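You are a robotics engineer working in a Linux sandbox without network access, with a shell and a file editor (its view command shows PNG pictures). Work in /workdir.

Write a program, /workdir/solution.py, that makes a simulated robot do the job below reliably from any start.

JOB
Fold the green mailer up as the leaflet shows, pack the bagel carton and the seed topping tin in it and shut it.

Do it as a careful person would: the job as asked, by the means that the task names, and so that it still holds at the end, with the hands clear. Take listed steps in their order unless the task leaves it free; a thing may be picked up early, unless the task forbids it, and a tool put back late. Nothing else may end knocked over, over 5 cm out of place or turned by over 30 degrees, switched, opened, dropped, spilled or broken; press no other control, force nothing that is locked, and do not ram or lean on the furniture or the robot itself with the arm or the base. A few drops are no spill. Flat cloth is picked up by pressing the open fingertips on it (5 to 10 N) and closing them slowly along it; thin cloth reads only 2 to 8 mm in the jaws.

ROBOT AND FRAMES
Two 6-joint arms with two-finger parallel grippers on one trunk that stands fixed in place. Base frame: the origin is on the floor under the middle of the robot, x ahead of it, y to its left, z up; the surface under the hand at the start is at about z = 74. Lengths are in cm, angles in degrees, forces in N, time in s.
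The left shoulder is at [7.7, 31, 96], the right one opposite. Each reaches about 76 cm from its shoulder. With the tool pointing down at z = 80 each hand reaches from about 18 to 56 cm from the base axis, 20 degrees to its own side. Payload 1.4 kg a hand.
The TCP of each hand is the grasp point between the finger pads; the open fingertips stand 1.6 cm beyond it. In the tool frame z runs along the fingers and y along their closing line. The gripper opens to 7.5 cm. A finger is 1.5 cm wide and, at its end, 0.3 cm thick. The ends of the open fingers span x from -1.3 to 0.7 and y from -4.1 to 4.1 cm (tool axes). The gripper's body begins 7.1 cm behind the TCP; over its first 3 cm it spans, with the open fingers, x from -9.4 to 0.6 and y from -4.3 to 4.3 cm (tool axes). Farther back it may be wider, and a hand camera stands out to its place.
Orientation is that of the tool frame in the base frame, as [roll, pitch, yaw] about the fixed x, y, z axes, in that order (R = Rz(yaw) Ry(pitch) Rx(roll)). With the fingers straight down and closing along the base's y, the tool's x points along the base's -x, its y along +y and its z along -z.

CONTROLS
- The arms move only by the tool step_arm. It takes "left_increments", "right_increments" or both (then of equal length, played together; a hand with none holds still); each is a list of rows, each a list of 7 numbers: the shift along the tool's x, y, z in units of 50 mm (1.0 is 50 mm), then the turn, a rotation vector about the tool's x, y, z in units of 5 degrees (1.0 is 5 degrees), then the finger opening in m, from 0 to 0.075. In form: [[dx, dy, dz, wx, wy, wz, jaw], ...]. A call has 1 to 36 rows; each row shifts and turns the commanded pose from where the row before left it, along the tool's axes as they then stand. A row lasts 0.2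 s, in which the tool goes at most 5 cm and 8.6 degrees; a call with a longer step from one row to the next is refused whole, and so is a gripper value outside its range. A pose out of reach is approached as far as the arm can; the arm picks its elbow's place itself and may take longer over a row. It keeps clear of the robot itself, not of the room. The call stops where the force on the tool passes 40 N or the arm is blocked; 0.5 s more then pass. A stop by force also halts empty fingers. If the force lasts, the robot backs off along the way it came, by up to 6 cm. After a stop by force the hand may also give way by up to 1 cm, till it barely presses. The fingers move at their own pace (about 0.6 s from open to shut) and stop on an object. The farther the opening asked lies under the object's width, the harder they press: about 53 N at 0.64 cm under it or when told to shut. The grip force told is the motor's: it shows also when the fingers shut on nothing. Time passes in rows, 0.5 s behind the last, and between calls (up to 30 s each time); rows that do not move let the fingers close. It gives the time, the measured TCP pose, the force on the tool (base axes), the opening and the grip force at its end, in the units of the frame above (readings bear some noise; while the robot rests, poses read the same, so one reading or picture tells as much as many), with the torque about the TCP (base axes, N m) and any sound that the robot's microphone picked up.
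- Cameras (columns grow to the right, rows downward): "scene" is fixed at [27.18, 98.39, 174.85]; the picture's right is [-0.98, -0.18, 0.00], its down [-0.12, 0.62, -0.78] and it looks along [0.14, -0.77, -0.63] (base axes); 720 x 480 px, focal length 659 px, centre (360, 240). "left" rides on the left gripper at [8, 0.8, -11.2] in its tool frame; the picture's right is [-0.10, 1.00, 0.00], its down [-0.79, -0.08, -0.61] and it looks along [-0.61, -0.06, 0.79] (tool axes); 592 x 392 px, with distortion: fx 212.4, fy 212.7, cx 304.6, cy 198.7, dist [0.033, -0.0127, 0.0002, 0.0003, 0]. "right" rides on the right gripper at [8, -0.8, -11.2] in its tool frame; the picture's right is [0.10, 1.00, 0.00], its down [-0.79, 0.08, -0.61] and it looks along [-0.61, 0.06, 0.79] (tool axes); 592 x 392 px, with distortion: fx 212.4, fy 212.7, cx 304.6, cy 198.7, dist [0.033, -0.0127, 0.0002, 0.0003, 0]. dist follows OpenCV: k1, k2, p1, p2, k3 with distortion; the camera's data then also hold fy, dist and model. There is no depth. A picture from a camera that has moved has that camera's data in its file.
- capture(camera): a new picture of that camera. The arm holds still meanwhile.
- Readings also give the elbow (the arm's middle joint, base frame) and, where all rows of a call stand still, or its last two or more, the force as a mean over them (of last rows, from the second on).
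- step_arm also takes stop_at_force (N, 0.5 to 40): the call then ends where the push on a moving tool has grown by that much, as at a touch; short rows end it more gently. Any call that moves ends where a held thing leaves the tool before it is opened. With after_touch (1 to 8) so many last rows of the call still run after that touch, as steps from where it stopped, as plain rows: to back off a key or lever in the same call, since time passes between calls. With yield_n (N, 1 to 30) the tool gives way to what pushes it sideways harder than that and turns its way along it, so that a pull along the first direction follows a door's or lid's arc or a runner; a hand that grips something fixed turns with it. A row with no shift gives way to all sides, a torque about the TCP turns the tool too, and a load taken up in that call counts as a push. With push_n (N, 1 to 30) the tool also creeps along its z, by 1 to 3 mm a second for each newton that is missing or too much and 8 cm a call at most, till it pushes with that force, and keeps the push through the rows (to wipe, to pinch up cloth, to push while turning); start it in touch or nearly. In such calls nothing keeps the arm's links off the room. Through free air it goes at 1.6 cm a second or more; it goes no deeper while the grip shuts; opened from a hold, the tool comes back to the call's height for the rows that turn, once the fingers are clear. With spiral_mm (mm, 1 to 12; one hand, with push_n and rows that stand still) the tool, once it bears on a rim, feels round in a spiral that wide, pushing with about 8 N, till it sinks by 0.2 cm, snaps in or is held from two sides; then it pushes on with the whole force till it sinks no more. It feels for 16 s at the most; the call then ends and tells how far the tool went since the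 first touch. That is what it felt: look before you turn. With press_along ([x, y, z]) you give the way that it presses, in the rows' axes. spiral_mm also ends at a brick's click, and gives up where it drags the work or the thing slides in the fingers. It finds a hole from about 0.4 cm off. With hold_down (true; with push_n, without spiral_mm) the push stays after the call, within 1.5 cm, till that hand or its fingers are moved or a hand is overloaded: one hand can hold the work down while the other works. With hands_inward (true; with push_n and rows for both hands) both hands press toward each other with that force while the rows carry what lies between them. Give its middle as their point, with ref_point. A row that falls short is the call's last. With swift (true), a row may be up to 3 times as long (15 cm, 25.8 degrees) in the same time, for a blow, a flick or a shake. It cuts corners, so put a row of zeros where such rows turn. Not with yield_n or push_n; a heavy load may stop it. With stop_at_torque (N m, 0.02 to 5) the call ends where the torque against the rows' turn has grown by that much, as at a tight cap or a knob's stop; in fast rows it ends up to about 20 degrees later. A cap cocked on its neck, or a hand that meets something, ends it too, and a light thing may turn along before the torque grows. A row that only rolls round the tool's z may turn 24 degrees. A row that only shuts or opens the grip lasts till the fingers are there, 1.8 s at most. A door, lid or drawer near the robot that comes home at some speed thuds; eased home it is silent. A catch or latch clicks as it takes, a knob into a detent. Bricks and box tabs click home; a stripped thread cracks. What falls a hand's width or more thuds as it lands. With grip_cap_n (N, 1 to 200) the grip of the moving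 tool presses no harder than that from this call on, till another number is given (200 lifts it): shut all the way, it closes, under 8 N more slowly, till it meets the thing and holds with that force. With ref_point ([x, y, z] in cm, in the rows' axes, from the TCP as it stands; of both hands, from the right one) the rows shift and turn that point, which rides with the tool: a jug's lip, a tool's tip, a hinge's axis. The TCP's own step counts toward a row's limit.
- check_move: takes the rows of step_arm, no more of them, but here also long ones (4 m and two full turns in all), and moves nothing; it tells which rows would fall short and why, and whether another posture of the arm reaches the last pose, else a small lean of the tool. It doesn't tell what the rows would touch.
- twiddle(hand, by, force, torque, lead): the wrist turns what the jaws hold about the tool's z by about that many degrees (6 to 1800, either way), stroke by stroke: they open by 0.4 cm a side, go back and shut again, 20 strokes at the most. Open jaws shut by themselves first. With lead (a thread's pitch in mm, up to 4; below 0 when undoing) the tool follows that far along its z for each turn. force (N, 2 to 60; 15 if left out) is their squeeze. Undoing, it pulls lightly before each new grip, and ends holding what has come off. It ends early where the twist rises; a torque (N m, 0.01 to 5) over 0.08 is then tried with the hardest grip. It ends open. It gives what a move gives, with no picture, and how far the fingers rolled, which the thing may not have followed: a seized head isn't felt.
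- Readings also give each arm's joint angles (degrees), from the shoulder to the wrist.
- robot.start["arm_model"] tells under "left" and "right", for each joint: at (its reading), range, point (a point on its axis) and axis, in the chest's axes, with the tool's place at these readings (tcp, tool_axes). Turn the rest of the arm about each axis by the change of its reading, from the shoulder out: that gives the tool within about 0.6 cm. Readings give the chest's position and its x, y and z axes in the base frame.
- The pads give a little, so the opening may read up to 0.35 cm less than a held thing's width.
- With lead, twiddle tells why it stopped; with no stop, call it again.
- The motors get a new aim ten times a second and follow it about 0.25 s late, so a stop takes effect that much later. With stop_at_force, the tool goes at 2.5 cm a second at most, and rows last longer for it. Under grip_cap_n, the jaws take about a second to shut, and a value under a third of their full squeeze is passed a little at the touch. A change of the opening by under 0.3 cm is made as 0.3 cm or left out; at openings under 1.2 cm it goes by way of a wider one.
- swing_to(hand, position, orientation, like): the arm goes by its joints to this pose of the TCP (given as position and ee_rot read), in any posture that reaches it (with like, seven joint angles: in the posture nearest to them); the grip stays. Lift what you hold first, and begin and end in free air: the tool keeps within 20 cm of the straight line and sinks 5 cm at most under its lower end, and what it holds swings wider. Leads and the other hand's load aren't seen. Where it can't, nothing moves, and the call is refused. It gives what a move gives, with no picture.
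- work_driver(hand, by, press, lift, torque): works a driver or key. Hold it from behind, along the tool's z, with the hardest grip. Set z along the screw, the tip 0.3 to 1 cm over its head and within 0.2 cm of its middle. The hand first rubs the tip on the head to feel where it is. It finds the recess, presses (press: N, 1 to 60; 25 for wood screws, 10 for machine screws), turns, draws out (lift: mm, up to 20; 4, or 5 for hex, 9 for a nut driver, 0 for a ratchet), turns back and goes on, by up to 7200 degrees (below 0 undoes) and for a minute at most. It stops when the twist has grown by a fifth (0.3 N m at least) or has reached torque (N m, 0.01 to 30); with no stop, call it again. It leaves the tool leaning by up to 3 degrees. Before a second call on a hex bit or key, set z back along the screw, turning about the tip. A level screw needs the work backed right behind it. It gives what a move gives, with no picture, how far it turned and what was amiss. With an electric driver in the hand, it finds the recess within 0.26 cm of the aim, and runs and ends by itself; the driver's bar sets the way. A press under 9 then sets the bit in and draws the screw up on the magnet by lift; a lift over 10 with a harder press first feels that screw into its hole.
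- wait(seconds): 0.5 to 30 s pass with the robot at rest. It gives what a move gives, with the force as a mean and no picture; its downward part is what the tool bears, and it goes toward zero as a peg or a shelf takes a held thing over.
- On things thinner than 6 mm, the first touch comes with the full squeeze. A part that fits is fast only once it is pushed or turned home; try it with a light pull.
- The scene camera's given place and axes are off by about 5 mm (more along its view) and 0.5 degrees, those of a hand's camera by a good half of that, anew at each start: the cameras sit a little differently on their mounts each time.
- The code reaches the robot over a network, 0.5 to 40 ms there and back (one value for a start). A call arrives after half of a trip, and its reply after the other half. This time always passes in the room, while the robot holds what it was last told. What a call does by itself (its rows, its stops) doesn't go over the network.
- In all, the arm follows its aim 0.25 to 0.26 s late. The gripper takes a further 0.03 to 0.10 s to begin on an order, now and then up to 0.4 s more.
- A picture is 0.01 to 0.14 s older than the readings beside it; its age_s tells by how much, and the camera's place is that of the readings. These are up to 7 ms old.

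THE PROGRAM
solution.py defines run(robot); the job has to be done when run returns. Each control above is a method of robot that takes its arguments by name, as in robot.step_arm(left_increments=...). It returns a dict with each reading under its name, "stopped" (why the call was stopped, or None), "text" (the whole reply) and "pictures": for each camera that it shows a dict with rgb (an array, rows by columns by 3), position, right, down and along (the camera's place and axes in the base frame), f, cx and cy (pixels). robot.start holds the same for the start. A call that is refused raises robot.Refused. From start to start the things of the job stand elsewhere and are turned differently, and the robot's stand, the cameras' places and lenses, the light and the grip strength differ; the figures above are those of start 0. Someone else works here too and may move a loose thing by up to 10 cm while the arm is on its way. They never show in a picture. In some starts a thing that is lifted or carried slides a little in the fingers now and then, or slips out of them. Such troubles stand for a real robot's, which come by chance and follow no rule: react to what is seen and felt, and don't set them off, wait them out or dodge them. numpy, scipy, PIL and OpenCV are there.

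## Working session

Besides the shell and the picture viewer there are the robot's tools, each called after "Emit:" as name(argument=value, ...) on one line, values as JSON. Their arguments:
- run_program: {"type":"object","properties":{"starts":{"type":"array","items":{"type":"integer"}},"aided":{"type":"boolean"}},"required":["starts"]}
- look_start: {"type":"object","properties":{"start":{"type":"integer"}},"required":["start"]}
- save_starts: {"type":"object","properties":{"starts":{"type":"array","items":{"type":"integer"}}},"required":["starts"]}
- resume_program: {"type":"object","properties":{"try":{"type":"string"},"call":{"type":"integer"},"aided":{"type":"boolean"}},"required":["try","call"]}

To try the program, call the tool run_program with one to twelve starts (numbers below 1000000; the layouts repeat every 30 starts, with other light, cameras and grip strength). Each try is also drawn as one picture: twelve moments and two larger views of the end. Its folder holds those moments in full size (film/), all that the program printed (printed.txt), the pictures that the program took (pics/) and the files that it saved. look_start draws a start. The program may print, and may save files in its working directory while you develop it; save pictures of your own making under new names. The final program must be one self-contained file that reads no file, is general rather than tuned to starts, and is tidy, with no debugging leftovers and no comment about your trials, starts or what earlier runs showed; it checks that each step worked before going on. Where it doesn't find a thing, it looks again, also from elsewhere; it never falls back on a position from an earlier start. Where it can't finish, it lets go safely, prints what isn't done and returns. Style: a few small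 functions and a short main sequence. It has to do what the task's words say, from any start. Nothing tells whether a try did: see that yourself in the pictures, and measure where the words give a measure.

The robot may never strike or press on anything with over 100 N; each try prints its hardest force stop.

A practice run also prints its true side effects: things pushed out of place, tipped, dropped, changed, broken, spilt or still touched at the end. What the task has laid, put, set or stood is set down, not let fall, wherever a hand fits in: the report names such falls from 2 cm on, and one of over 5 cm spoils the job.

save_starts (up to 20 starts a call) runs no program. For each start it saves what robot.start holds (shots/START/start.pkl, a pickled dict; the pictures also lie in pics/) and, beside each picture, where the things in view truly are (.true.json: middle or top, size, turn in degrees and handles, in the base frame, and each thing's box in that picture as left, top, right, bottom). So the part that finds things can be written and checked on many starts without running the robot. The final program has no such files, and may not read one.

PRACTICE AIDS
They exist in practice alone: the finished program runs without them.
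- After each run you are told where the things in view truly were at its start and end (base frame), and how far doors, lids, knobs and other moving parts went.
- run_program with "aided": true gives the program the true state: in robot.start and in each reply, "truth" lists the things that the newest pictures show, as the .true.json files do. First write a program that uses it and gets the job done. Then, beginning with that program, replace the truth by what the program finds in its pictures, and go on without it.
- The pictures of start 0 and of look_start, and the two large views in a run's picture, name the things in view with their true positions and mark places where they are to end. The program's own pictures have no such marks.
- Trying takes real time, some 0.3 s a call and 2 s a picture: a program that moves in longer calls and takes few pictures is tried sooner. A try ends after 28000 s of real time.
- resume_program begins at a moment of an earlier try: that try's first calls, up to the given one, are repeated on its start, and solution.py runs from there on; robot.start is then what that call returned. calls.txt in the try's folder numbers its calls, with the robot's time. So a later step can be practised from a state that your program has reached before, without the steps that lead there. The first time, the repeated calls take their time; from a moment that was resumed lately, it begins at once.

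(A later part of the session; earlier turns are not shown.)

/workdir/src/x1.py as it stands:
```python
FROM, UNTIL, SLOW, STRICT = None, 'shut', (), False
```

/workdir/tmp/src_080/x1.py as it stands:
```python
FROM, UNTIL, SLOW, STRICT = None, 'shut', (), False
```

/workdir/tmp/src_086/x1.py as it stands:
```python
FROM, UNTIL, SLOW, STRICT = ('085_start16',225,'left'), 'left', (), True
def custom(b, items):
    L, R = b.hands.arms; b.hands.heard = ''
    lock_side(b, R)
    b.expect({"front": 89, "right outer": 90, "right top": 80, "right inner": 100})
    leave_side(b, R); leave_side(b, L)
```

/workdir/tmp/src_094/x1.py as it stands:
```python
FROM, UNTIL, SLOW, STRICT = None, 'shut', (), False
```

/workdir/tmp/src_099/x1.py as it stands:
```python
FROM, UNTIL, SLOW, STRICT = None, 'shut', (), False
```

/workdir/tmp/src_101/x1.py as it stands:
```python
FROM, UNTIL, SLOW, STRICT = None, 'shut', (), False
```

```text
truly, at the start (base frame, cm): green mailer middle [36.9, 1.4, 74.1], turned -62.0 degrees; bagel carton middle [38.1, 30.0, 75.1], turned -174.0 degrees; green mailer inside top [37.2, 1.5, 74.3], turned -62.0 degrees; seed topping tin middle [36.8, -31.9, 74.8], turned 65.0 degrees; green mailer right front ear middle [34.5, -12.9, 74.1], turned to -0.0 degrees (shut 90.0, open 0.0); green mailer left outer wall middle [31.0, 12.4, 74.1], turned to -0.0 degrees (shut 90.0, open 0.0); green mailer left wall top middle [29.4, 15.5, 74.1], turned to 0.0 degrees (shut 90.0, open 0.0); green mailer left front ear middle [23.8, 7.5, 74.1], turned to -0.0 degrees (shut 90.0, open 0.0); green mailer left inner wall middle [27.8, 18.5, 74.1], turned to 0.0 degrees (shut 90.0, open 0.0); green mailer left back ear middle [39.2, 15.6, 74.1], turned to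 0.0 degrees (shut 90.0, open 0.0); green mailer front wall middle [29.1, -2.7, 74.1], turned to 0.0 degrees (shut 90.0, open 0.0); green mailer right outer wall middle [42.7, -9.7, 74.1], turned to -0.0 degrees (shut 90.0, open 0.0); green mailer right wall top middle [44.3, -12.8, 74.1], turned to 0.0 degrees (shut 90.0, open 0.0); green mailer back wall middle [44.7, 5.5, 74.1], turned to -0.0 degrees (shut 90.0, open 0.0); green mailer right inner wall middle [45.9, -15.8, 74.1], turned to 0.0 degrees (shut 90.0, open 0.0); green mailer left lid wing middle [47.4, 18.8, 74.1], turned to 0.0 degrees (shut 90.0, open 0.0)
truly, at the end (base frame, cm): green mailer right wall top middle [38.8, -10.1, 80.5], turned to 79.3 degrees (shut 90.0, open 0.0); green mailer left wall top middle [39.9, 7.9, 80.5], turned to 80.2 degrees (shut 90.0, open 0.0); green mailer right outer wall middle [38.8, -10.5, 77.3], turned to 89.7 degrees (shut 90.0, open 0.0); green mailer right inner wall middle [38.8, -9.8, 77.5], turned to 99.9 degrees (shut 90.0, open 0.0); green mailer left outer wall middle [39.9, 8.2, 77.3], turned to 89.6 degrees (shut 90.0, open 0.0); green mailer left inner wall middle [39.9, 7.5, 77.5], turned to 99.0 degrees (shut 90.0, open 0.0); green mailer lid middle [39.4, -1.1, 80.2], turned to 91.3 degrees (shut 90.0, open 0.0); green mailer front wall middle [33.7, -0.8, 77.3], turned to 89.3 degrees (shut 90.0, open 0.0); green mailer tuck flap middle [34.0, -0.8, 77.2], turned to 88.3 degrees (shut 90.0, open 0.0); green mailer back wall middle [44.9, -1.5, 77.3], turned to 91.1 degrees (shut 90.0, open 0.0); leaflet middle [79.0, -1.9, 87.3], turned -95.0 degrees
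truly, parts that move: green mailer right front ear turns from 90 (shut) to 0 (open) degrees: -0 at the start, -38.1 to 172 on the way, 89.5 at the end; green mailer left outer wall turns from 90 (shut) to 0 (open) degrees: -0 at the start, -0 to 90.4 on the way, 89.6 at the end; green mailer left wall top turns from 90 (shut) to 0 (open) degrees: 0 at the start, 0 to 96.5 on the way, 80.2 at the end; green mailer left front ear turns from 90 (shut) to 0 (open) degrees: -0 at the start, -38.1 to 172 on the way, 89.5 at the end; green mailer left inner wall turns from 90 (shut) to 0 (open) degrees: 0 at the start, 0 to 107.3 on the way, 99 at the end; green mailer left back ear turns from 90 (shut) to 0 (open) degrees: 0 at the start, 0 to 172 on the way, 89.5 at the end; green mailer front wall turns from 90 (shut) to 0 (open) degrees: 0 at the start, 0 to 149.8 on the way, 89.3 at the end; green mailer right outer wall turns from 90 (shut) to 0 (open) degrees: -0 at the start, -0 to 90.4 on the way, 89.7 at the end
The mailer is folded, packed and shut.

start 112: the program ran to its end; ended at 545 s after 441 calls; force stops 0; side effects: none; picture: runs/102_start112/film.png
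truly, at the start (base frame, cm): green mailer middle [34.2, -14.4, 74.1], turned -106.0 degrees; bagel carton middle [27.9, 19.5, 75.1], turned 107.0 degrees; green mailer inside top [34.6, -14.5, 74.3], turned -106.0 degrees; seed topping tin middle [36.1, -43.4, 74.8], turned -12.0 degrees; green mailer left front ear middle [29.2, -1.0, 74.1], turned to -0.0 degrees (shut 90.0, open 0.0); green mailer right inner wall middle [28.8, -33.1, 74.1], turned to 0.0 degrees (shut 90.0, open 0.0); green mailer right wall top middle [29.7, -29.8, 74.1], turned to 0.0 degrees (shut 90.0, open 0.0); green mailer left outer wall middle [37.8, -2.4, 74.1], turned to -0.0 degrees (shut 90.0, open 0.0); green mailer left wall top middle [38.7, 0.9, 74.1], turned to 0.0 degrees (shut 90.0, open 0.0); green mailer right outer wall middle [30.7, -26.4, 74.1], turned to -0.0 degrees (shut 90.0, open 0.0); green mailer left inner wall middle [39.7, 4.2, 74.1], turned to 0.0 degrees (shut 90.0, open 0.0); green mailer right back ear middle [39.3, -27.9, 74.1], turned to 0.0 degrees (shut 90.0, open 0.0); green mailer front wall middle [25.8, -12.0, 74.1], turned to 0.0 degrees (shut 90.0, open 0.0); green mailer right front ear middle [22.7, -23.0, 74.1], turned to -0.0 degrees (shut 90.0, open 0.0); green mailer right lid wing middle [48.1, -29.4, 74.1], turned to 0.0 degrees (shut 90.0, open 0.0); green mailer left back ear middle [45.8, -5.8, 74.1], turned to 0.0 degrees (shut 90.0, open 0.0)
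truly, at the end (base frame, cm): green mailer right wall top middle [39.4, -9.5, 80.5], turned to 79.0 degrees (shut 90.0, open 0.0); green mailer left wall top middle [40.3, 8.5, 80.5], turned to 80.2 degrees (shut 90.0, open 0.0); green mailer right outer wall middle [39.4, -9.8, 77.3], turned to 89.7 degrees (shut 90.0, open 0.0); green mailer left outer wall middle [40.3, 8.8, 77.3], turned to 89.6 degrees (shut 90.0, open 0.0); green mailer right inner wall middle [39.4, -9.1, 77.5], turned to 100.3 degrees (shut 90.0, open 0.0); green mailer left inner wall middle [40.3, 8.1, 77.5], turned to 99.0 degrees (shut 90.0, open 0.0); green mailer lid middle [39.9, -0.5, 80.2], turned to 91.4 degrees (shut 90.0, open 0.0); green mailer front wall middle [34.2, -0.2, 77.3], turned to 89.3 degrees (shut 90.0, open 0.0); green mailer tuck flap middle [34.5, -0.2, 77.2], turned to 88.2 degrees (shut 90.0, open 0.0); leaflet middle [77.2, -0.7, 87.3], turned -92.0 degrees
truly, parts that move: green mailer left front ear turns from 90 (shut) to 0 (open) degrees: -0 at the start, -63.2 to 172 on the way, 89.5 at the end; green mailer right inner wall turns from 90 (shut) to 0 (open) degrees: 0 at the start, 0 to 112.1 on the way, 100.3 at the end; green mailer right wall top turns from 90 (shut) to 0 (open) degrees: 0 at the start, 0 to 91.7 on the way, 79 at the end; green mailer left outer wall turns from 90 (shut) to 0 (open) degrees: -0 at the start, -0 to 90.4 on the way, 89.6 at the end; green mailer left wall top turns from 90 (shut) to 0 (open) degrees: 0 at the start, 0 to 92.1 on the way, 80.2 at the end; green mailer right outer wall turns from 90 (shut) to 0 (open) degrees: -0 at the start, -0 to 90.4 on the way, 89.7 at the end; green mailer left inner wall turns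 from 90 (shut) to 0 (open) degrees: 0 at the start, 0 to 108.2 on the way, 99 at the end; green mailer right back ear turns from 90 (shut) to 0 (open) degrees: 0 at the start, 0 to 172 on the way, 89.5 at the end
The mailer is folded, packed and shut.

start 113: the program ran to its end; ended at 585 s after 477 calls; force stops 0; side effects: none; picture: runs/102_start113/film.png
truly, at the start (base frame, cm): green mailer middle [42.6, -0.1, 74.1], turned 167.0 degrees; bagel carton middle [49.5, 29.8, 75.1], turned 142.0 degrees; green mailer inside top [42.5, -0.5, 74.3], turned 167.0 degrees; seed topping tin middle [42.7, -36.3, 74.8], turned -90.0 degrees; green mailer right front ear middle [33.3, 11.0, 74.1], turned to -0.0 degrees (shut 90.0, open 0.0); green mailer right outer wall middle [30.4, 2.8, 74.1], turned to -0.0 degrees (shut 90.0, open 0.0); green mailer right wall top middle [27.0, 3.6, 74.1], turned to 0.0 degrees (shut 90.0, open 0.0); green mailer right inner wall middle [23.7, 4.3, 74.1], turned to 0.0 degrees (shut 90.0, open 0.0); green mailer right lid wing middle [28.3, -14.7, 74.1], turned to 0.0 degrees (shut 90.0, open 0.0); green mailer front wall middle [44.6, 8.5, 74.1], turned to 0.0 degrees (shut 90.0, open 0.0); green mailer lid middle [38.6, -17.1, 74.1], turned to -0.0 degrees (shut 90.0, open 0.0); green mailer right back ear middle [29.4, -5.9, 74.1], turned to 0.0 degrees (shut 90.0, open 0.0); green mailer tuck flap middle [36.7, -25.1, 74.1], turned to -0.0 degrees (shut 90.0, open 0.0); green mailer back wall middle [40.6, -8.7, 74.1], turned to -0.0 degrees (shut 90.0, open 0.0); green mailer left lid wing middle [48.8, -19.5, 74.1], turned to 0.0 degrees (shut 90.0, open 0.0); green mailer left front ear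 middle [55.7, 5.7, 74.1], turned to -0.0 degrees (shut 90.0, open 0.0)
truly, at the end (base frame, cm): green mailer right wall top middle [40.2, -9.9, 80.5], turned to 79.3 degrees (shut 90.0, open 0.0); green mailer left wall top middle [40.5, 8.1, 80.5], turned to 80.1 degrees (shut 90.0, open 0.0); green mailer right outer wall middle [40.2, -10.3, 77.3], turned to 89.7 degrees (shut 90.0, open 0.0); green mailer left outer wall middle [40.5, 8.4, 77.3], turned to 89.6 degrees (shut 90.0, open 0.0); green mailer right inner wall middle [40.2, -9.5, 77.5], turned to 99.9 degrees (shut 90.0, open 0.0); green mailer left inner wall middle [40.5, 7.7, 77.5], turned to 99.2 degrees (shut 90.0, open 0.0); green mailer lid middle [40.4, -0.9, 80.2], turned to 91.3 degrees (shut 90.0, open 0.0); green mailer front wall middle [34.7, -0.8, 77.3], turned to 89.3 degrees (shut 90.0, open 0.0); green mailer tuck flap middle [35.0, -0.8, 77.2], turned to 88.3 degrees (shut 90.0, open 0.0); leaflet middle [77.5, -0.3, 87.3], turned -92.0 degrees
truly, parts that move: green mailer right front ear turns from 90 (shut) to 0 (open) degrees: -0 at the start, -49.1 to 172 on the way, 89.5 at the end; green mailer right outer wall turns from 90 (shut) to 0 (open) degrees: -0 at the start, -0 to 90.4 on the way, 89.7 at the end; green mailer right wall top turns from 90 (shut) to 0 (open) degrees: 0 at the start, 0 to 90.7 on the way, 79.3 at the end; green mailer right inner wall turns from 90 (shut) to 0 (open) degrees: 0 at the start, 0 to 111.8 on the way, 99.9 at the end; green mailer right lid wing turns from 90 (shut) to 0 (open) degrees: 0 at the start, 0 to 172 on the way, 103.2 at the end; green mailer front wall turns from 90 (shut) to 0 (open) degrees: 0 at the start, 0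 to 152.7 on the way, 89.3 at the end; green mailer lid turns from 90 (shut) to 0 (open) degrees: -0 at the start, -22.1 to 91.3 on the way, 91.3 at the end; green mailer right back ear turns from 90 (shut) to 0 (open) degrees: 0 at the start, 0 to 172 on the way, 89.5 at the end
Trouble: something slipped from the fingers
The mailer is folded, packed and shut.

start 114: the program ran to its end; ended at 552 s after 438 calls; force stops 0; side effects: none; picture: runs/102_start114/film.png
truly, at the start (base frame, cm): green mailer middle [45.4, -0.6, 74.1], turned -10.0 degrees; bagel carton middle [45.8, 37.3, 75.1], turned 92.0 degrees; green mailer inside top [45.4, -0.2, 74.3], turned -10.0 degrees; seed topping tin middle [55.1, -31.3, 74.8], turned -107.0 degrees; green mailer left front ear middle [32.6, -7.3, 74.1], turned to -0.0 degrees (shut 90.0, open 0.0); green mailer left back ear middle [35.5, 9.8, 74.1], turned to 0.0 degrees (shut 90.0, open 0.0); green mailer left lid wing middle [37.9, 18.4, 74.1], turned to 0.0 degrees (shut 90.0, open 0.0); green mailer left wall top middle [29.6, 2.0, 74.1], turned to -0.0 degrees (shut 90.0, open 0.0); green mailer left inner wall middle [26.2, 2.6, 74.1], turned to -0.0 degrees (shut 90.0, open 0.0); green mailer left outer wall middle [33.0, 1.5, 74.1], turned to -0.0 degrees (shut 90.0, open 0.0); green mailer front wall middle [43.9, -9.3, 74.1], turned to 0.0 degrees (shut 90.0, open 0.0); green mailer back wall middle [46.8, 8.1, 74.1], turned to -0.0 degrees (shut 90.0, open 0.0); green mailer lid middle [48.3, 16.6, 74.1], turned to -0.0 degrees (shut 90.0, open 0.0); green mailer tuck flap middle [49.6, 24.8, 74.1], turned to -0.0 degrees (shut 90.0, open 0.0); green mailer right front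 ear middle [55.3, -11.1, 74.1], turned to -0.0 degrees (shut 90.0, open 0.0); green mailer right lid wing middle [58.6, 14.9, 74.1], turned to 0.0 degrees (shut 90.0, open 0.0)
truly, at the end (base frame, cm): green mailer right wall top middle [39.7, -9.6, 80.5], turned to 79.3 degrees (shut 90.0, open 0.0); green mailer left wall top middle [40.5, 8.4, 80.5], turned to 81.2 degrees (shut 90.0, open 0.0); green mailer left outer wall middle [40.5, 8.7, 77.3], turned to 89.6 degrees (shut 90.0, open 0.0); green mailer right outer wall middle [39.7, -10.0, 77.3], turned to 89.7 degrees (shut 90.0, open 0.0); green mailer left inner wall middle [40.5, 8.0, 77.5], turned to 98.1 degrees (shut 90.0, open 0.0); green mailer right inner wall middle [39.7, -9.3, 77.5], turned to 100.0 degrees (shut 90.0, open 0.0); green mailer lid middle [40.1, -0.6, 80.2], turned to 91.3 degrees (shut 90.0, open 0.0); green mailer front wall middle [34.4, -0.4, 77.3], turned to 89.3 degrees (shut 90.0, open 0.0); green mailer tuck flap middle [34.7, -0.4, 77.2], turned to 88.2 degrees (shut 90.0, open 0.0); green mailer back wall middle [45.7, -0.9, 77.3], turned to 91.1 degrees (shut 90.0, open 0.0)
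truly, parts that move: green mailer left front ear turns from 90 (shut) to 0 (open) degrees: -0 at the start, -48.1 to 172 on the way, 89.5 at the end; green mailer left back ear turns from 90 (shut) to 0 (open) degrees: 0 at the start, 0 to 172 on the way, 89.5 at the end; green mailer left lid wing turns from 90 (shut) to 0 (open) degrees: 0 at the start, 0 to 172 on the way, 102.3 at the end; green mailer left wall top turns from 90 (shut) to 0 (open) degrees: -0 at the start, -0 to 92.6 on the way, 81.2 at the end; green mailer left inner wall turns from 90 (shut) to 0 (open) degrees: -0 at the start, -0 to 107.5 on the way, 98.1 at the end; green mailer left outer wall turns from 90 (shut) to 0 (open) degrees: -0 at the start, -0 to 90.4 on the way, 89.6 at the end; green mailer front wall turns from 90 (shut) to 0 (open) degrees: 0 at the start, 0 to 152.4 on the way, 89.3 at the end; green mailer back wall turns from 90 (shut) to 0 (open) degrees: -0 at the start, -1.3 to 91.1 on the way, 91.1 at the end
The mailer is folded, packed and shut.

start 115: the program ran to its end; ended at 562 s after 448 calls; force stops 0; side effects: none; picture: runs/102_start115/film.png
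truly, at the start (base frame, cm): green mailer middle [44.5, -23.5, 74.1], turned -14.0 degrees; bagel carton middle [33.4, 28.3, 75.1], turned -153.0 degrees; green mailer inside top [44.6, -23.1, 74.3], turned -14.0 degrees; seed topping tin middle [35.7, -54.3, 74.8], turned -74.0 degrees; green mailer left front ear middle [31.2, -29.1, 74.1], turned to -0.0 degrees (shut 90.0, open 0.0); green mailer front wall middle [42.3, -32.0, 74.1], turned to 0.0 degrees (shut 90.0, open 0.0); green mailer right front ear middle [53.5, -34.7, 74.1], turned to -0.0 degrees (shut 90.0, open 0.0); green mailer left outer wall middle [32.3, -20.4, 74.1], turned to -0.0 degrees (shut 90.0, open 0.0); green mailer left wall top middle [29.0, -19.6, 74.1], turned to 0.0 degrees (shut 90.0, open 0.0); green mailer left inner wall middle [25.6, -18.7, 74.1], turned to 0.0 degrees (shut 90.0, open 0.0); green mailer right outer wall middle [56.6, -26.5, 74.1], turned to -0.0 degrees (shut 90.0, open 0.0); green mailer right wall top middle [60.0, -27.4, 74.1], turned to 0.0 degrees (shut 90.0, open 0.0); green mailer left back ear middle [35.4, -12.3, 74.1], turned to 0.0 degrees (shut 90.0, open 0.0); green mailer back wall middle [46.6, -14.9, 74.1], turned to -0.0 degrees (shut 90.0, open 0.0); green mailer right inner wall middle [63.3, -28.2, 74.1], turned to 0.0 degrees (shut 90.0, open 0.0); green mailer right back ear middle [57.7, -17.9, 74.1], turned to 0.0 degrees (shut 90.0, open 0.0)
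truly, at the end (base frame, cm): green mailer right wall top middle [39.6, -9.5, 80.5], turned to 78.6 degrees (shut 90.0, open 0.0); green mailer left wall top middle [40.3, 8.5, 80.5], turned to 79.7 degrees (shut 90.0, open 0.0); green mailer right outer wall middle [39.6, -9.9, 77.3], turned to 89.7 degrees (shut 90.0, open 0.0); green mailer left outer wall middle [40.3, 8.8, 77.3], turned to 89.6 degrees (shut 90.0, open 0.0); green mailer right inner wall middle [39.6, -9.1, 77.5], turned to 100.6 degrees (shut 90.0, open 0.0); green mailer left inner wall middle [40.3, 8.1, 77.5], turned to 99.5 degrees (shut 90.0, open 0.0); green mailer lid middle [40.0, -0.5, 80.2], turned to 91.3 degrees (shut 90.0, open 0.0); green mailer tuck flap middle [34.6, -0.3, 77.2], turned to 88.3 degrees (shut 90.0, open 0.0); green mailer front wall middle [34.3, -0.3, 77.3], turned to 89.3 degrees (shut 90.0, open 0.0); green mailer back wall middle [45.6, -0.7, 77.3], turned to 91.1 degrees (shut 90.0, open 0.0); leaflet middle [74.8, -0.4, 87.3], turned -94.0 degrees
truly, parts that move: green mailer left front ear turns from 90 (shut) to 0 (open) degrees: -0 at the start, -51.2 to 172 on the way, 89.5 at the end; green mailer front wall turns from 90 (shut) to 0 (open) degrees: 0 at the start, 0 to 153.4 on the way, 89.3 at the end; green mailer right front ear turns from 90 (shut) to 0 (open) degrees: -0 at the start, -51.2 to 172 on the way, 89.5 at the end; green mailer left outer wall turns from 90 (shut) to 0 (open) degrees: -0 at the start, -0 to 90.4 on the way, 89.6 at the end; green mailer left wall top turns from 90 (shut) to 0 (open) degrees: 0 at the start, 0 to 91.3 on the way, 79.7 at the end; green mailer left inner wall turns from 90 (shut) to 0 (open) degrees: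 0 at the start, 0 to 107.5 on the way, 99.5 at the end; green mailer right outer wall turns from 90 (shut) to 0 (open) degrees: -0 at the start, -0 to 90.4 on the way, 89.7 at the end; green mailer right wall top turns from 90 (shut) to 0 (open) degrees: 0 at the start, 0 to 89.5 on the way, 78.6 at the end
The mailer is folded, packed and shut.

start 116: the program ran to its end; ended at 559 s after 457 calls; force stops 0; side effects: none; picture: runs/102_start116/film.png
truly, at the start (base frame, cm): green mailer middle [39.1, -8.3, 74.1], turned -165.0 degrees; bagel carton middle [50.8, 31.2, 75.1], turned -133.0 degrees; green mailer inside top [39.2, -8.7, 74.3], turned -165.0 degrees; seed topping tin middle [56.4, -40.9, 74.8], turned 24.0 degrees; green mailer right back ear middle [30.2, -19.6, 74.1], turned to 0.0 degrees (shut 90.0, open 0.0); green mailer right lid wing middle [33.5, -27.9, 74.1], turned to 0.0 degrees (shut 90.0, open 0.0); green mailer back wall middle [41.4, -16.8, 74.1], turned to -0.0 degrees (shut 90.0, open 0.0); green mailer lid middle [43.6, -25.1, 74.1], turned to -0.0 degrees (shut 90.0, open 0.0); green mailer right outer wall middle [27.0, -11.5, 74.1], turned to -0.0 degrees (shut 90.0, open 0.0); green mailer right wall top middle [23.6, -12.4, 74.1], turned to -0.0 degrees (shut 90.0, open 0.0); green mailer right inner wall middle [20.3, -13.3, 74.1], turned to -0.0 degrees (shut 90.0, open 0.0); green mailer tuck flap middle [45.8, -33.1, 74.1], turned to -0.0 degrees (shut 90.0, open 0.0); green mailer right front ear middle [25.7, -2.9, 74.1], turned to -0.0 degrees (shut 90.0, open 0.0); green mailer left back ear middle [52.4, -13.7, 74.1], turned to 0.0 degrees (shut 90.0, open 0.0); green mailer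 left lid wing middle [53.8, -22.4, 74.1], turned to 0.0 degrees (shut 90.0, open 0.0); green mailer front wall middle [36.8, 0.2, 74.1], turned to 0.0 degrees (shut 90.0, open 0.0)
truly, at the end (base frame, cm): green mailer right wall top middle [38.0, -9.5, 80.5], turned to 79.5 degrees (shut 90.0, open 0.0); green mailer left wall top middle [38.4, 8.5, 80.5], turned to 88.3 degrees (shut 90.0, open 0.0); green mailer right outer wall middle [37.9, -9.9, 77.3], turned to 89.7 degrees (shut 90.0, open 0.0); green mailer left outer wall middle [38.4, 8.8, 77.3], turned to 89.6 degrees (shut 90.0, open 0.0); green mailer right inner wall middle [38.0, -9.1, 77.5], turned to 99.7 degrees (shut 90.0, open 0.0); green mailer left inner wall middle [38.4, 8.1, 77.4], turned to 91.0 degrees (shut 90.0, open 0.0); green mailer left lid wing middle [38.5, 7.2, 77.9], turned to 102.1 degrees (shut 90.0, open 0.0); green mailer lid middle [38.2, -0.5, 80.2], turned to 91.4 degrees (shut 90.0, open 0.0); green mailer tuck flap middle [32.8, -0.4, 77.2], turned to 88.2 degrees (shut 90.0, open 0.0); green mailer front wall middle [32.5, -0.4, 77.3], turned to 89.3 degrees (shut 90.0, open 0.0); green mailer back wall middle [43.8, -0.6, 77.3], turned to 91.1 degrees (shut 90.0, open 0.0); leaflet middle [80.9, -10.7, 87.3], turned -90.0 degrees
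truly, parts that move: green mailer right back ear turns from 90 (shut) to 0 (open) degrees: 0 at the start, 0 to 172 on the way, 89.5 at the end; green mailer right lid wing turns from 90 (shut) to 0 (open) degrees: 0 at the start, 0 to 172 on the way, 103.1 at the end; green mailer back wall turns from 90 (shut) to 0 (open) degrees: -0 at the start, -0.1 to 91.1 on the way, 91.1 at the end; green mailer lid turns from 90 (shut) to 0 (open) degrees: -0 at the start, -23.8 to 91.4 on the way, 91.4 at the end; green mailer right outer wall turns from 90 (shut) to 0 (open) degrees: -0 at the start, -0 to 90.4 on the way, 89.7 at the end; green mailer right wall top turns from 90 (shut) to 0 (open) degrees: -0 at the start, -0 to 93 on the way, 79.5 at the end; green mailer right inner wall turns from 90 (shut) to 0 (open) degrees: -0 at the start, -0 to 111.3 on the way, 99.7 at the end; green mailer tuck flap turns from 90 (shut) to 0 (open) degrees: -0 at the start, -0 to 115.2 on the way, 88.2 at the end
The mailer is folded, packed and shut.

start 117: the program ran to its end; ended at 545 s after 445 calls; force stops 0; side effects: none; picture: runs/102_start117/film.png
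truly, at the start (base frame, cm): green mailer middle [47.3, -17.5, 74.1], turned -44.0 degrees; bagel carton middle [49.2, 20.6, 75.1], turned 158.0 degrees; green mailer inside top [47.6, -17.2, 74.3], turned -44.0 degrees; seed topping tin middle [46.5, -41.7, 74.8], turned -79.0 degrees; green mailer front wall middle [41.2, -23.8, 74.1], turned to 0.0 degrees (shut 90.0, open 0.0); green mailer right front ear middle [49.7, -31.7, 74.1], turned to -0.0 degrees (shut 90.0, open 0.0); green mailer left front ear middle [33.0, -15.9, 74.1], turned to -0.0 degrees (shut 90.0, open 0.0)
truly, at the end (base frame, cm): green mailer left wall top middle [39.9, 7.3, 80.5], turned to 80.6 degrees (shut 90.0, open 0.0); green mailer right wall top middle [39.3, -10.7, 80.5], turned to 79.8 degrees (shut 90.0, open 0.0); green mailer left outer wall middle [40.0, 7.6, 77.3], turned to 89.6 degrees (shut 90.0, open 0.0); green mailer right outer wall middle [39.3, -11.1, 77.3], turned to 89.6 degrees (shut 90.0, open 0.0); green mailer left inner wall middle [39.9, 6.9, 77.5], turned to 98.7 degrees (shut 90.0, open 0.0); green mailer right inner wall middle [39.3, -10.4, 77.5], turned to 99.4 degrees (shut 90.0, open 0.0); green mailer lid middle [39.7, -1.7, 80.2], turned to 91.4 degrees (shut 90.0, open 0.0); green mailer tuck flap middle [34.2, -1.5, 77.2], turned to 88.2 degrees (shut 90.0, open 0.0); green mailer front wall middle [33.9, -1.5, 77.3], turned to 89.4 degrees (shut 90.0, open 0.0); green mailer back wall middle [45.2, -1.9, 77.3], turned to 91.0 degrees (shut 90.0, open 0.0)
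truly, parts that move: green mailer front wall turns from 90 (shut) to 0 (open) degrees: 0 at the start, 0 to 158.6 on the way, 89.4 at the end; green mailer right front ear turns from 90 (shut) to 0 (open) degrees: -0 at the start, -69.3 to 172 on the way, 89.5 at the end; green mailer left front ear turns from 90 (shut) to 0 (open) degrees: -0 at the start, -69.3 to 172 on the way, 89.5 at the end; green mailer right outer wall turns from 90 (shut) to 0 (open) degrees: -0 at the start, -0 to 90.4 on the way, 89.6 at the end; green mailer right wall top turns from 90 (shut) to 0 (open) degrees: 0 at the start, 0 to 93.1 on the way, 79.8 at the end; green mailer left outer wall turns from 90 (shut) to 0 (open) degrees: -0 at the start, -0 to 90.4 on the way, 89.6 at the end; green mailer right inner wall turns from 90 (shut) to 0 (open) degrees: 0 at the start, 0 to 110.6 on the way, 99.4 at the end; green mailer left inner wall turns from 90 (shut) to 0 (open) degrees: 0 at the start, 0 to 109.3 on the way, 98.7 at the end
The mailer is folded, packed and shut.

start 118: the program ran to its end; ended at 568 s after 452 calls; force stops 0; side effects: none; picture: runs/102_start118/film.png
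truly, at the start (base frame, cm): green mailer middle [41.9, -17.9, 74.1], turned 34.0 degrees; bagel carton middle [31.2, 18.8, 75.1], turned -90.0 degrees; green mailer inside top [41.7, -17.6, 74.3], turned 34.0 degrees; seed topping tin middle [28.7, -48.7, 74.8], turned -67.0 degrees; green mailer tuck flap middle [27.6, 3.5, 74.1], turned to -0.0 degrees (shut 90.0, open 0.0); green mailer lid middle [32.2, -3.4, 74.1], turned to -0.0 degrees (shut 90.0, open 0.0); green mailer left lid wing middle [23.4, -9.3, 74.1], turned to 0.0 degrees (shut 90.0, open 0.0); green mailer back wall middle [37.0, -10.6, 74.1], turned to -0.0 degrees (shut 90.0, open 0.0); green mailer right lid wing middle [40.9, 2.5, 74.1], turned to 0.0 degrees (shut 90.0, open 0.0); green mailer left back ear middle [27.5, -17.1, 74.1], turned to 0.0 degrees (shut 90.0, open 0.0); green mailer left inner wall middle [25.8, -28.7, 74.1], turned to 0.0 degrees (shut 90.0, open 0.0); green mailer left wall top middle [28.6, -26.8, 74.1], turned to 0.0 degrees (shut 90.0, open 0.0); green mailer left outer wall middle [31.5, -24.9, 74.1], turned to -0.0 degrees (shut 90.0, open 0.0); green mailer right back ear middle [46.6, -4.3, 74.1], turned to 0.0 degrees (shut 90.0, open 0.0); green mailer left front ear middle [37.2, -31.5, 74.1], turned to -0.0 degrees (shut 90.0, open 0.0); green mailer right outer wall middle [52.3, -10.9, 74.1], turned to -0.0 degrees (shut 90.0, open 0.0)
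truly, at the end (base frame, cm): green mailer right wall top middle [39.6, -10.0, 80.5], turned to 80.0 degrees (shut 90.0, open 0.0); green mailer left wall top middle [40.1, 8.0, 80.5], turned to 81.5 degrees (shut 90.0, open 0.0); green mailer right outer wall middle [39.6, -10.3, 77.3], turned to 89.6 degrees (shut 90.0, open 0.0); green mailer left outer wall middle [40.2, 8.4, 77.3], turned to 89.6 degrees (shut 90.0, open 0.0); green mailer left inner wall middle [40.1, 7.6, 77.5], turned to 97.8 degrees (shut 90.0, open 0.0); green mailer lid middle [39.9, -1.0, 80.2], turned to 91.3 degrees (shut 90.0, open 0.0); green mailer front wall middle [34.2, -0.8, 77.3], turned to 89.2 degrees (shut 90.0, open 0.0); green mailer tuck flap middle [34.5, -0.8, 77.2], turned to 88.3 degrees (shut 90.0, open 0.0); leaflet middle [76.4, -16.4, 87.3], turned -92.0 degrees
truly, parts that move: green mailer tuck flap turns from 90 (shut) to 0 (open) degrees: -0 at the start, -0.3 to 115.2 on the way, 88.3 at the end; green mailer lid turns from 90 (shut) to 0 (open) degrees: -0 at the start, -22.4 to 91.3 on the way, 91.3 at the end; green mailer left lid wing turns from 90 (shut) to 0 (open) degrees: 0 at the start, 0 to 172 on the way, 102 at the end; green mailer back wall turns from 90 (shut) to 0 (open) degrees: -0 at the start, -0.1 to 91.1 on the way, 91.1 at the end; green mailer right lid wing turns from 90 (shut) to 0 (open) degrees: 0 at the start, 0 to 172 on the way, 103 at the end; green mailer left back ear turns from 90 (shut) to 0 (open) degrees: 0 at the start, 0 to 172 on the way, 89.5 at the end; green mailer left inner wall turns from 90 (shut) to 0 (open) degrees: 0 at the start, 0 to 110 on the way, 97.8 at the end; green mailer left wall top turns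 from 90 (shut) to 0 (open) degrees: 0 at the start, 0 to 94.7 on the way, 81.5 at the end
The mailer is folded, packed and shut.

start 119: the program ran to its end; ended at 552 s after 447 calls; force stops 0; side effects: none; picture: runs/102_start119/film.png
truly, at the start (base frame, cm): green mailer middle [44.3, -3.2, 74.1], turned -60.0 degrees; bagel carton middle [33.9, 27.6, 75.1], turned -98.0 degrees; green mailer inside top [44.6, -3.0, 74.3], turned -60.0 degrees; seed topping tin middle [49.5, -31.2, 74.8], turned 107.0 degrees; green mailer left wall top middle [36.3, 10.6, 74.1], turned to 0.0 degrees (shut 90.0, open 0.0); green mailer left inner wall middle [34.5, 13.5, 74.1], turned to 0.0 degrees (shut 90.0, open 0.0); green mailer left outer wall middle [38.0, 7.6, 74.1], turned to -0.0 degrees (shut 90.0, open 0.0); green mailer left front ear middle [31.0, 2.3, 74.2], turned to 0.0 degrees (shut 90.0, open 0.0); green mailer left back ear middle [46.0, 11.1, 74.1], turned to 0.0 degrees (shut 90.0, open 0.0); green mailer front wall middle [36.7, -7.6, 74.2], turned to 0.0 degrees (shut 90.0, open 0.0); green mailer back wall middle [51.9, 1.2, 74.1], turned to -0.0 degrees (shut 90.0, open 0.0); green mailer left lid wing middle [54.1, 14.6, 74.1], turned to 0.0 degrees (shut 90.0, open 0.0); green mailer lid middle [59.4, 5.5, 74.1], turned to -0.0 degrees (shut 90.0, open 0.0); green mailer right front ear middle [42.6, -17.5, 74.2], turned to -0.0 degrees (shut 90.0, open 0.0); green mailer right outer wall middle [50.6, -14.0, 74.2], turned to -0.0 degrees (shut 90.0, open 0.0); green mailer right back ear middle [57.6, -8.8, 74.1], turned to 0.0 degrees (shut 90.0, open 0.0)
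truly, at the end (base frame, cm): green mailer right wall top middle [39.9, -10.3, 80.5], turned to 79.0 degrees (shut 90.0, open 0.0); green mailer left wall top middle [40.6, 7.7, 80.5], turned to 80.6 degrees (shut 90.0, open 0.0); green mailer right outer wall middle [39.9, -10.6, 77.3], turned to 89.7 degrees (shut 90.0, open 0.0); green mailer left outer wall middle [40.6, 8.1, 77.3], turned to 89.6 degrees (shut 90.0, open 0.0); green mailer right inner wall middle [39.9, -9.9, 77.5], turned to 100.2 degrees (shut 90.0, open 0.0); green mailer left inner wall middle [40.6, 7.4, 77.5], turned to 98.7 degrees (shut 90.0, open 0.0); green mailer lid middle [40.3, -1.3, 80.2], turned to 91.5 degrees (shut 90.0, open 0.0); green mailer front wall middle [34.6, -1.0, 77.3], turned to 89.3 degrees (shut 90.0, open 0.0); green mailer tuck flap middle [34.9, -1.1, 77.2], turned to 88.1 degrees (shut 90.0, open 0.0); green mailer back wall middle [45.8, -1.5, 77.3], turned to 91.0 degrees (shut 90.0, open 0.0); leaflet middle [79.5, -8.2, 87.3], turned -99.0 degrees
truly, parts that move: green mailer left wall top turns from 90 (shut) to 0 (open) degrees: 0 at the start, 0 to 92.9 on the way, 80.6 at the end; green mailer left inner wall turns from 90 (shut) to 0 (open) degrees: 0 at the start, 0 to 102.7 on the way, 98.7 at the end; green mailer left outer wall turns from 90 (shut) to 0 (open) degrees: -0 at the start, -0 to 90.4 on the way, 89.6 at the end; green mailer left front ear turns from 90 (shut) to 0 (open) degrees: 0 at the start, -41 to 172 on the way, 89.5 at the end; green mailer left back ear turns from 90 (shut) to 0 (open) degrees: 0 at the start, 0 to 172 on the way, 89.5 at the end; green mailer front wall turns from 90 (shut) to 0 (open) degrees: 0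 at the start, 0 to 150.6 on the way, 89.3 at the end; green mailer back wall turns from 90 (shut) to 0 (open) degrees: -0 at the start, -0.1 to 91 on the way, 91 at the end; green mailer left lid wing turns from 90 (shut) to 0 (open) degrees: 0 at the start, 0 to 172 on the way, 102.3 at the end
The mailer is folded, packed and shut.
```

```bash
cd /workdir && grep -n -i -E "stop|force" runs/102_start109/calls.txt | cut -c1-260 | head; sed -n 1,3p runs/102_start109/calls.txt | cut -c1-250; grep -n -i -E "stop|left the" runs/102_start113/calls.txt | cut -c1-260 | head; ls runs/102_start109/pics | tail -70 | grep png | tr '\n' ' '
```

```text
1 4.0 s step_arm
2 4.1 s capture
3 7.3 s step_arm
381_left.png 387_left.png 392_left.png 395_scene.png 396_right.png 398_left.png 407_left.png 411_right.png 418_right.png 426_right.png 429_scene.png 430_left.png 432_right.png 438_right.png 441_scene.png 442_left.png 443_right.png 446_scene.png 447_right.png 454_scene.png 455_left.png 468_scene.png 469_left.png 470_right.png 471_scene.png 472_left.png 473_right.png 479_scene.png 480_right.png 506_scene.png 507_left.png 508_right.png 515_scene.png 516_left.png 517_right.png 
```

```bash
cd /workdir && awk '{printf "%s:%s:%s ", $1,$2,substr($4,1,3)}' runs/102_start109/calls.txt | cut -c1-9000 | fold -w 220 | sed -n 1,40p | grep -n "swi" | head; grep -n swing_to runs/102_start109/calls.txt; grep -n swing_to runs/102_start113/calls.txt;  grep -n swing_to runs/102_start110/calls.txt
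```

```text
12:8.6:ste 188:249.3:ste 189:250.4:ste 190:251.2:ste 191:252.1:ste 192:253.5:ste 193:254.2:ste 194:255.6:ste 195:256.8:ste 196:258.1:ste 197:258.9:swi 198:260.0:ste 199:262.6:ste 200:263.4:swi 201:263.4:cap 202:263.4:cap 20
197:197 258.9 s swing_to
200:200 263.4 s swing_to
359:359 440.4 s swing_to
362:362 443.6 s swing_to
461:461 568.6 s swing_to
464:464 573.0 s swing_to
242:242 307.0 s swing_to
248:248 315.2 s swing_to
```

View /workdir/runs/102_start109/film.png

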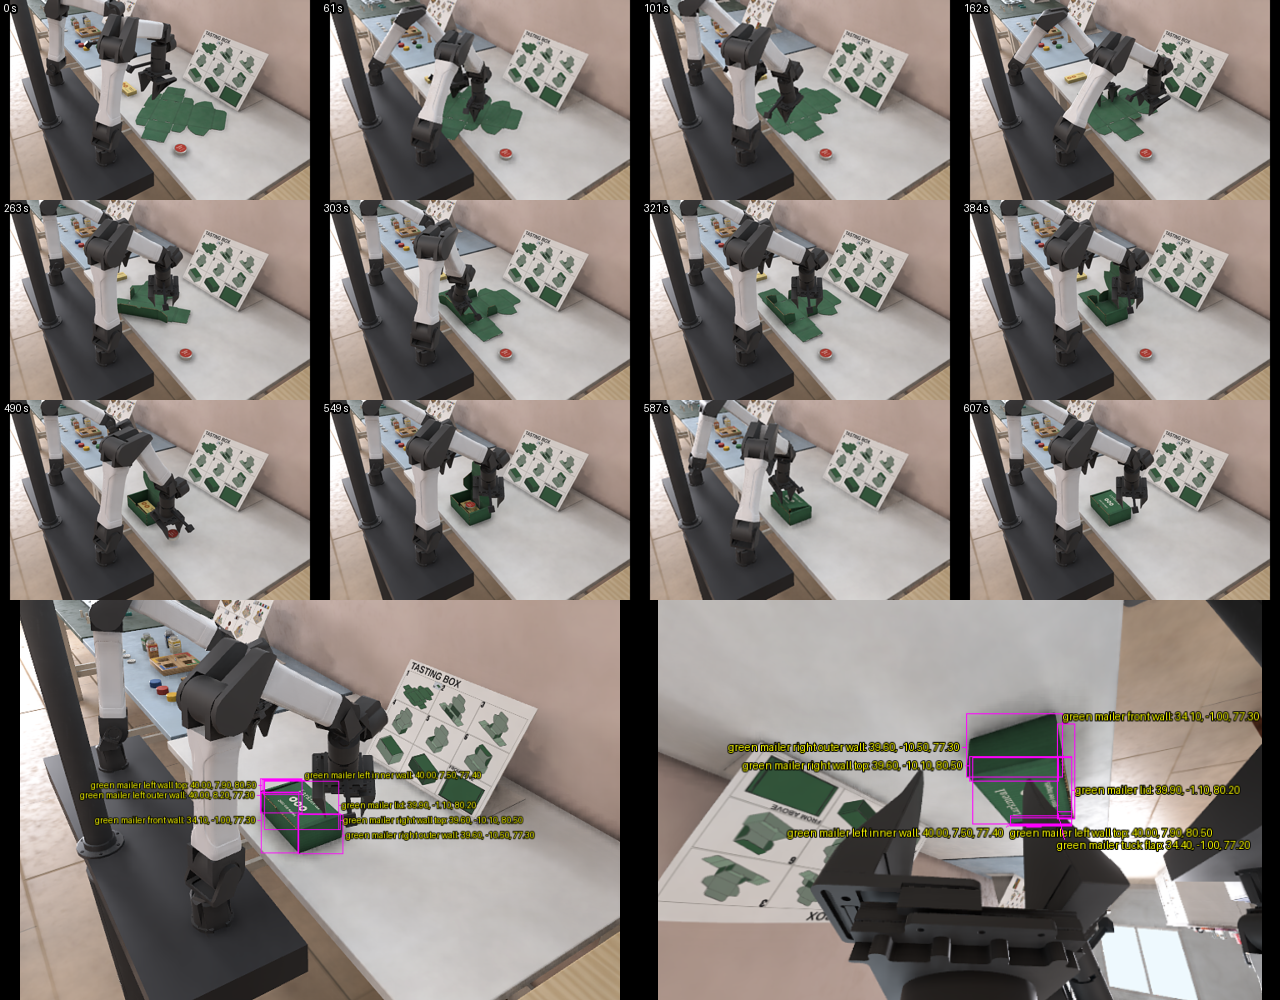

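```bash
cd /workdir && cp solution.py tmp/final_102.py && sed -n 160,203p runs/102_start109/calls.txt | awk '{printf "%s:%s:%s ", $1,$2,substr($4,1,3)}'; echo "FROM, UNTIL, SLOW, STRICT = None, 'front', (), False" > src/x1.py; ./mk.sh
```

```text
160:217.4:ste 161:218.1:ste 162:218.9:ste 163:219.6:ste 164:220.4:ste 165:221.1:ste 166:221.9:ste 167:222.6:ste 168:223.4:ste 169:225.4:ste 170:226.6:ste 171:229.4:ste 172:230.9:ste 173:232.3:ste 174:232.3:cap 175:232.4:cap 176:232.4:cap 177:234.3:ste 178:237.1:ste 179:242.1:ste 180:242.8:ste 181:243.8:ste 182:244.7:ste 183:245.4:ste 184:246.2:ste 185:247.0:ste 186:247.8:ste 187:248.6:ste 188:249.3:ste 189:250.4:ste 190:251.2:ste 191:252.1:ste 192:253.5:ste 193:254.2:ste 194:255.6:ste 195:256.8:ste 196:258.1:ste 197:258.9:swi 198:260.0:ste 199:262.6:ste 200:263.4:swi 201:263.4:cap 202:263.4:cap 203:263.5:cap 
```

Emit:
run_program(starts=[109], aided=true)

```text
start 109: the program ran to its end; ended at 223 s after 166 calls; force stops 0; side effects: none; picture: runs/103_start109/film.png
truly, at the start (base frame, cm): green mailer middle [47.1, -4.1, 74.1], turned -139.0 degrees; bagel carton middle [39.6, 23.3, 75.1], turned 93.0 degrees; green mailer inside top [47.3, -4.4, 74.3], turned -139.0 degrees; seed topping tin middle [36.5, -30.5, 74.8], turned -178.0 degrees; green mailer right inner wall middle [32.5, -16.9, 74.1], turned to 0.0 degrees (shut 90.0, open 0.0); green mailer right wall top middle [35.1, -14.7, 74.1], turned to 0.0 degrees (shut 90.0, open 0.0); green mailer right outer wall middle [37.7, -12.4, 74.1], turned to -0.0 degrees (shut 90.0, open 0.0); green mailer right front ear middle [32.7, -5.2, 74.1], turned to -0.0 degrees (shut 90.0, open 0.0); green mailer right back ear middle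 [44.1, -18.2, 74.1], turned to 0.0 degrees (shut 90.0, open 0.0); green mailer front wall middle [41.3, 2.5, 74.1], turned to 0.0 degrees (shut 90.0, open 0.0); green mailer right lid wing middle [50.7, -24.2, 74.1], turned to 0.0 degrees (shut 90.0, open 0.0); green mailer back wall middle [52.9, -10.8, 74.1], turned to -0.0 degrees (shut 90.0, open 0.0); green mailer left front ear middle [50.0, 10.0, 74.1], turned to -0.0 degrees (shut 90.0, open 0.0); green mailer lid middle [58.6, -17.3, 74.1], turned to -0.0 degrees (shut 90.0, open 0.0); green mailer left outer wall middle [56.5, 4.1, 74.1], turned to -0.0 degrees (shut 90.0, open 0.0); green mailer left back ear middle [61.4, -3.1, 74.1], turned to 0.0 degrees (shut 90.0, open 0.0)
truly, at the end (base frame, cm): green mailer middle [39.2, 2.9, 74.2], turned -48.0 degrees; bagel carton middle [39.9, 37.9, 75.1], turned 179.0 degrees; green mailer inside top [39.5, 3.2, 74.3], turned -48.0 degrees; seed topping tin middle [37.1, -33.9, 74.8], turned 175.0 degrees; green mailer right front ear middle [42.0, -9.9, 77.1], turned to -13.6 degrees (shut 90.0, open 0.0); green mailer left back ear middle [39.6, 15.5, 76.7], turned to 88.7 degrees (shut 90.0, open 0.0); green mailer left lid wing middle [45.1, 22.5, 74.2], turned to -0.0 degrees (shut 90.0, open 0.0); green mailer left wall top middle [28.5, 14.8, 74.2], turned to 0.2 degrees (shut 90.0, open 0.0); green mailer left outer wall middle [30.8, 12.2, 74.1], turned to -0.0 degrees (shut 90.0, open 0.0); green mailer front wall middle [34.8, -1.1, 77.3], turned to 83.5 degrees (shut 90.0, open 0.0); green mailer left inner wall middle [26.2, 17.3, 74.2], turned to 0.1 degrees (shut 90.0, open 0.0); green mailer right outer wall middle [47.6, -6.3, 74.1],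 turned to -0.0 degrees (shut 90.0, open 0.0); green mailer right wall top middle [50.0, -8.9, 74.2], turned to 0.1 degrees (shut 90.0, open 0.0); green mailer right inner wall middle [52.3, -11.4, 74.2], turned to 0.0 degrees (shut 90.0, open 0.0); green mailer back wall middle [45.8, 8.9, 74.1], turned to -0.0 degrees (shut 90.0, open 0.0); green mailer lid middle [52.1, 14.7, 74.2], turned to 0.2 degrees (shut 90.0, open 0.0)
truly, parts that move: green mailer right inner wall turns from 90 (shut) to 0 (open) degrees: 0 at the start, 0 to 0 on the way, 0 at the end; green mailer right wall top turns from 90 (shut) to 0 (open) degrees: 0 at the start, 0 to 0.1 on the way, 0.1 at the end; green mailer right outer wall turns from 90 (shut) to 0 (open) degrees: -0 at the start, -0 to 0.7 on the way, -0 at the end; green mailer right front ear turns from 90 (shut) to 0 (open) degrees: -0 at the start, -34.7 to 0.1 on the way, -13.6 at the end; green mailer right back ear turns from 90 (shut) to 0 (open) degrees: 0 at the start, 0 to 172 on the way, 89.4 at the end; green mailer front wall turns from 90 (shut) to 0 (open) degrees: 0 at the start, 0 to 148.9 on the way, 83.5 at the end; green mailer right lid wing turns from 90 (shut) to 0 (open) degrees: 0 at the start, 0 to 0.1 on the way, 0.1 at the end; green mailer back wall turns from 90 (shut) to 0 (open) degrees: -0 at the start, -0.1 to 9.5 on the way, -0 at the end
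The mailer is folded, packed and shut.
```

```bash
cd /workdir && cat > solution.py <<'EOF'
def run(robot):
    s = robot.start
    print(s.get('stopped'))
    for k in ('left_position','left_ee_rot','left_force','right_position','right_ee_rot','right_force','right_grip_width','right_joint angles'): print(k, s[k])
    print([(t['name'][13:], t.get('now', t.get('centre'))) for t in s.get('truth', []) if t['name']=='green mailer' or abs(t.get('now',0))>3])
EOF
```

```text
(no output)
```

Emit:
resume_program(try="102_start109", call=189, aided=true)

```text
start 109: the program ran to its end; ended at 250 s after 0 calls; force stops 1, the hardest at 68 N; side effects: post box is still touched; picture: runs/104_start109/film.png
truly, at the start (base frame, cm): green mailer middle [47.1, -4.1, 74.1], turned -139.0 degrees; bagel carton middle [39.6, 23.3, 75.1], turned 93.0 degrees; green mailer inside top [47.3, -4.4, 74.3], turned -139.0 degrees; seed topping tin middle [36.5, -30.5, 74.8], turned -178.0 degrees; green mailer right inner wall middle [32.5, -16.9, 74.1], turned to 0.0 degrees (shut 90.0, open 0.0); green mailer right wall top middle [35.1, -14.7, 74.1], turned to 0.0 degrees (shut 90.0, open 0.0); green mailer right outer wall middle [37.7, -12.4, 74.1], turned to -0.0 degrees (shut 90.0, open 0.0); green mailer right front ear middle [32.7, -5.2, 74.1], turned to -0.0 degrees (shut 90.0, open 0.0); green mailer right back ear middle [44.1, -18.2, 74.1], turned to 0.0 degrees (shut 90.0, open 0.0); green mailer front wall middle [41.3, 2.5, 74.1], turned to 0.0 degrees (shut 90.0, open 0.0); green mailer right lid wing middle [50.7, -24.2, 74.1], turned to 0.0 degrees (shut 90.0, open 0.0); green mailer back wall middle [52.9, -10.8, 74.1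], turned to -0.0 degrees (shut 90.0, open 0.0); green mailer left front ear middle [50.0, 10.0, 74.1], turned to -0.0 degrees (shut 90.0, open 0.0); green mailer lid middle [58.6, -17.3, 74.1], turned to -0.0 degrees (shut 90.0, open 0.0); green mailer left outer wall middle [56.5, 4.1, 74.1], turned to -0.0 degrees (shut 90.0, open 0.0); green mailer left back ear middle [61.4, -3.1, 74.1], turned to 0.0 degrees (shut 90.0, open 0.0)
truly, at the end (base frame, cm): green mailer middle [38.7, 2.3, 74.2], turned -48.0 degrees; bagel carton middle [39.8, 37.9, 75.1], turned 180.0 degrees; green mailer inside top [39.0, 2.6, 74.4], turned -48.0 degrees; seed topping tin middle [36.6, -33.8, 74.8], turned 176.0 degrees; green mailer back wall middle [45.3, 8.2, 74.2], turned to -1.7 degrees (shut 90.0, open 0.0); green mailer right front ear middle [41.2, -10.7, 77.1], turned to -18.3 degrees (shut 90.0, open 0.0); green mailer left back ear middle [39.2, 14.8, 76.7], turned to 90.4 degrees (shut 90.0, open 0.0); green mailer front wall middle [34.2, -1.7, 77.3], turned to 84.1 degrees (shut 90.0, open 0.0); green mailer right outer wall middle [47.1, -7.0, 74.2], turned to 0.0 degrees (shut 90.0, open 0.0); green mailer lid middle [51.7, 14.0, 74.1], turned to 1.1 degrees (shut 90.0, open 0.0); green mailer right back ear middle [51.2, 1.4, 76.7], turned to 89.1 degrees (shut 90.0, open 0.0); green mailer left outer wall middle [30.4, 11.6, 74.2], turned to 0.0 degrees (shut 90.0, open 0.0); green mailer right wall top middle [49.4, -9.6, 74.2], turned to 0.1 degrees (shut 90.0, open 0.0); green mailer left lid wing middle [44.7, 21.8, 74.2], turned to 0.1 degrees (shut 90.0, open 0.0); green mailer right inner wall middle [51.7, -12.1, 74.2], turned to 0.0 degrees (shut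 90.0, open 0.0); green mailer left wall top middle [28.1, 14.2, 74.2], turned to 0.2 degrees (shut 90.0, open 0.0)
truly, parts that move: green mailer right inner wall turns from 90 (shut) to 0 (open) degrees: 0 at the start, 0 to 0 on the way, 0 at the end; green mailer right wall top turns from 90 (shut) to 0 (open) degrees: 0 at the start, 0 to 0.1 on the way, 0.1 at the end; green mailer right outer wall turns from 90 (shut) to 0 (open) degrees: -0 at the start, -0 to -0 on the way, 0 at the end; green mailer right front ear turns from 90 (shut) to 0 (open) degrees: -0 at the start, -42.8 to -0 on the way, -18.3 at the end; green mailer right back ear turns from 90 (shut) to 0 (open) degrees: 0 at the start, 0 to 172 on the way, 89.1 at the end; green mailer front wall turns from 90 (shut) to 0 (open) degrees: 0 at the start, 0 to 151 on the way, 84.1 at the end; green mailer right lid wing turns from 90 (shut) to 0 (open) degrees: 0 at the start, 0 to 0.1 on the way, 0 at the end; green mailer back wall turns from 90 (shut) to 0 (open) degrees: -0 at the start, -13.7 to 0.4 on the way, -1.7 at the end
stopped in row 1 (right hand): the force on the tool passed its limit at 68 N (the readings are from after the stop); the commanded pose is now the measured one
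left_position [41.89, 8.66, 75.86]
left_ee_rot [-177.0, 23.9, 138.4]
left_force [0.3, -0.6, 0.8]
right_position [35.85, -8.92, 76.51]
right_ee_rot [-166.3, 12.0, -55.1]
right_force [1.3, 0.0, 0.7]
right_grip_width 0.0
right_joint angles [36.9, 27.6, 0.0, 125.1, 13.0, 78.9, -85.1]
[('', [38.7, 2.3, 74.2]), ('right front ear', -18.3), ('left back ear', 90.4), ('front wall', 84.1), ('right back ear', 89.1)]
```

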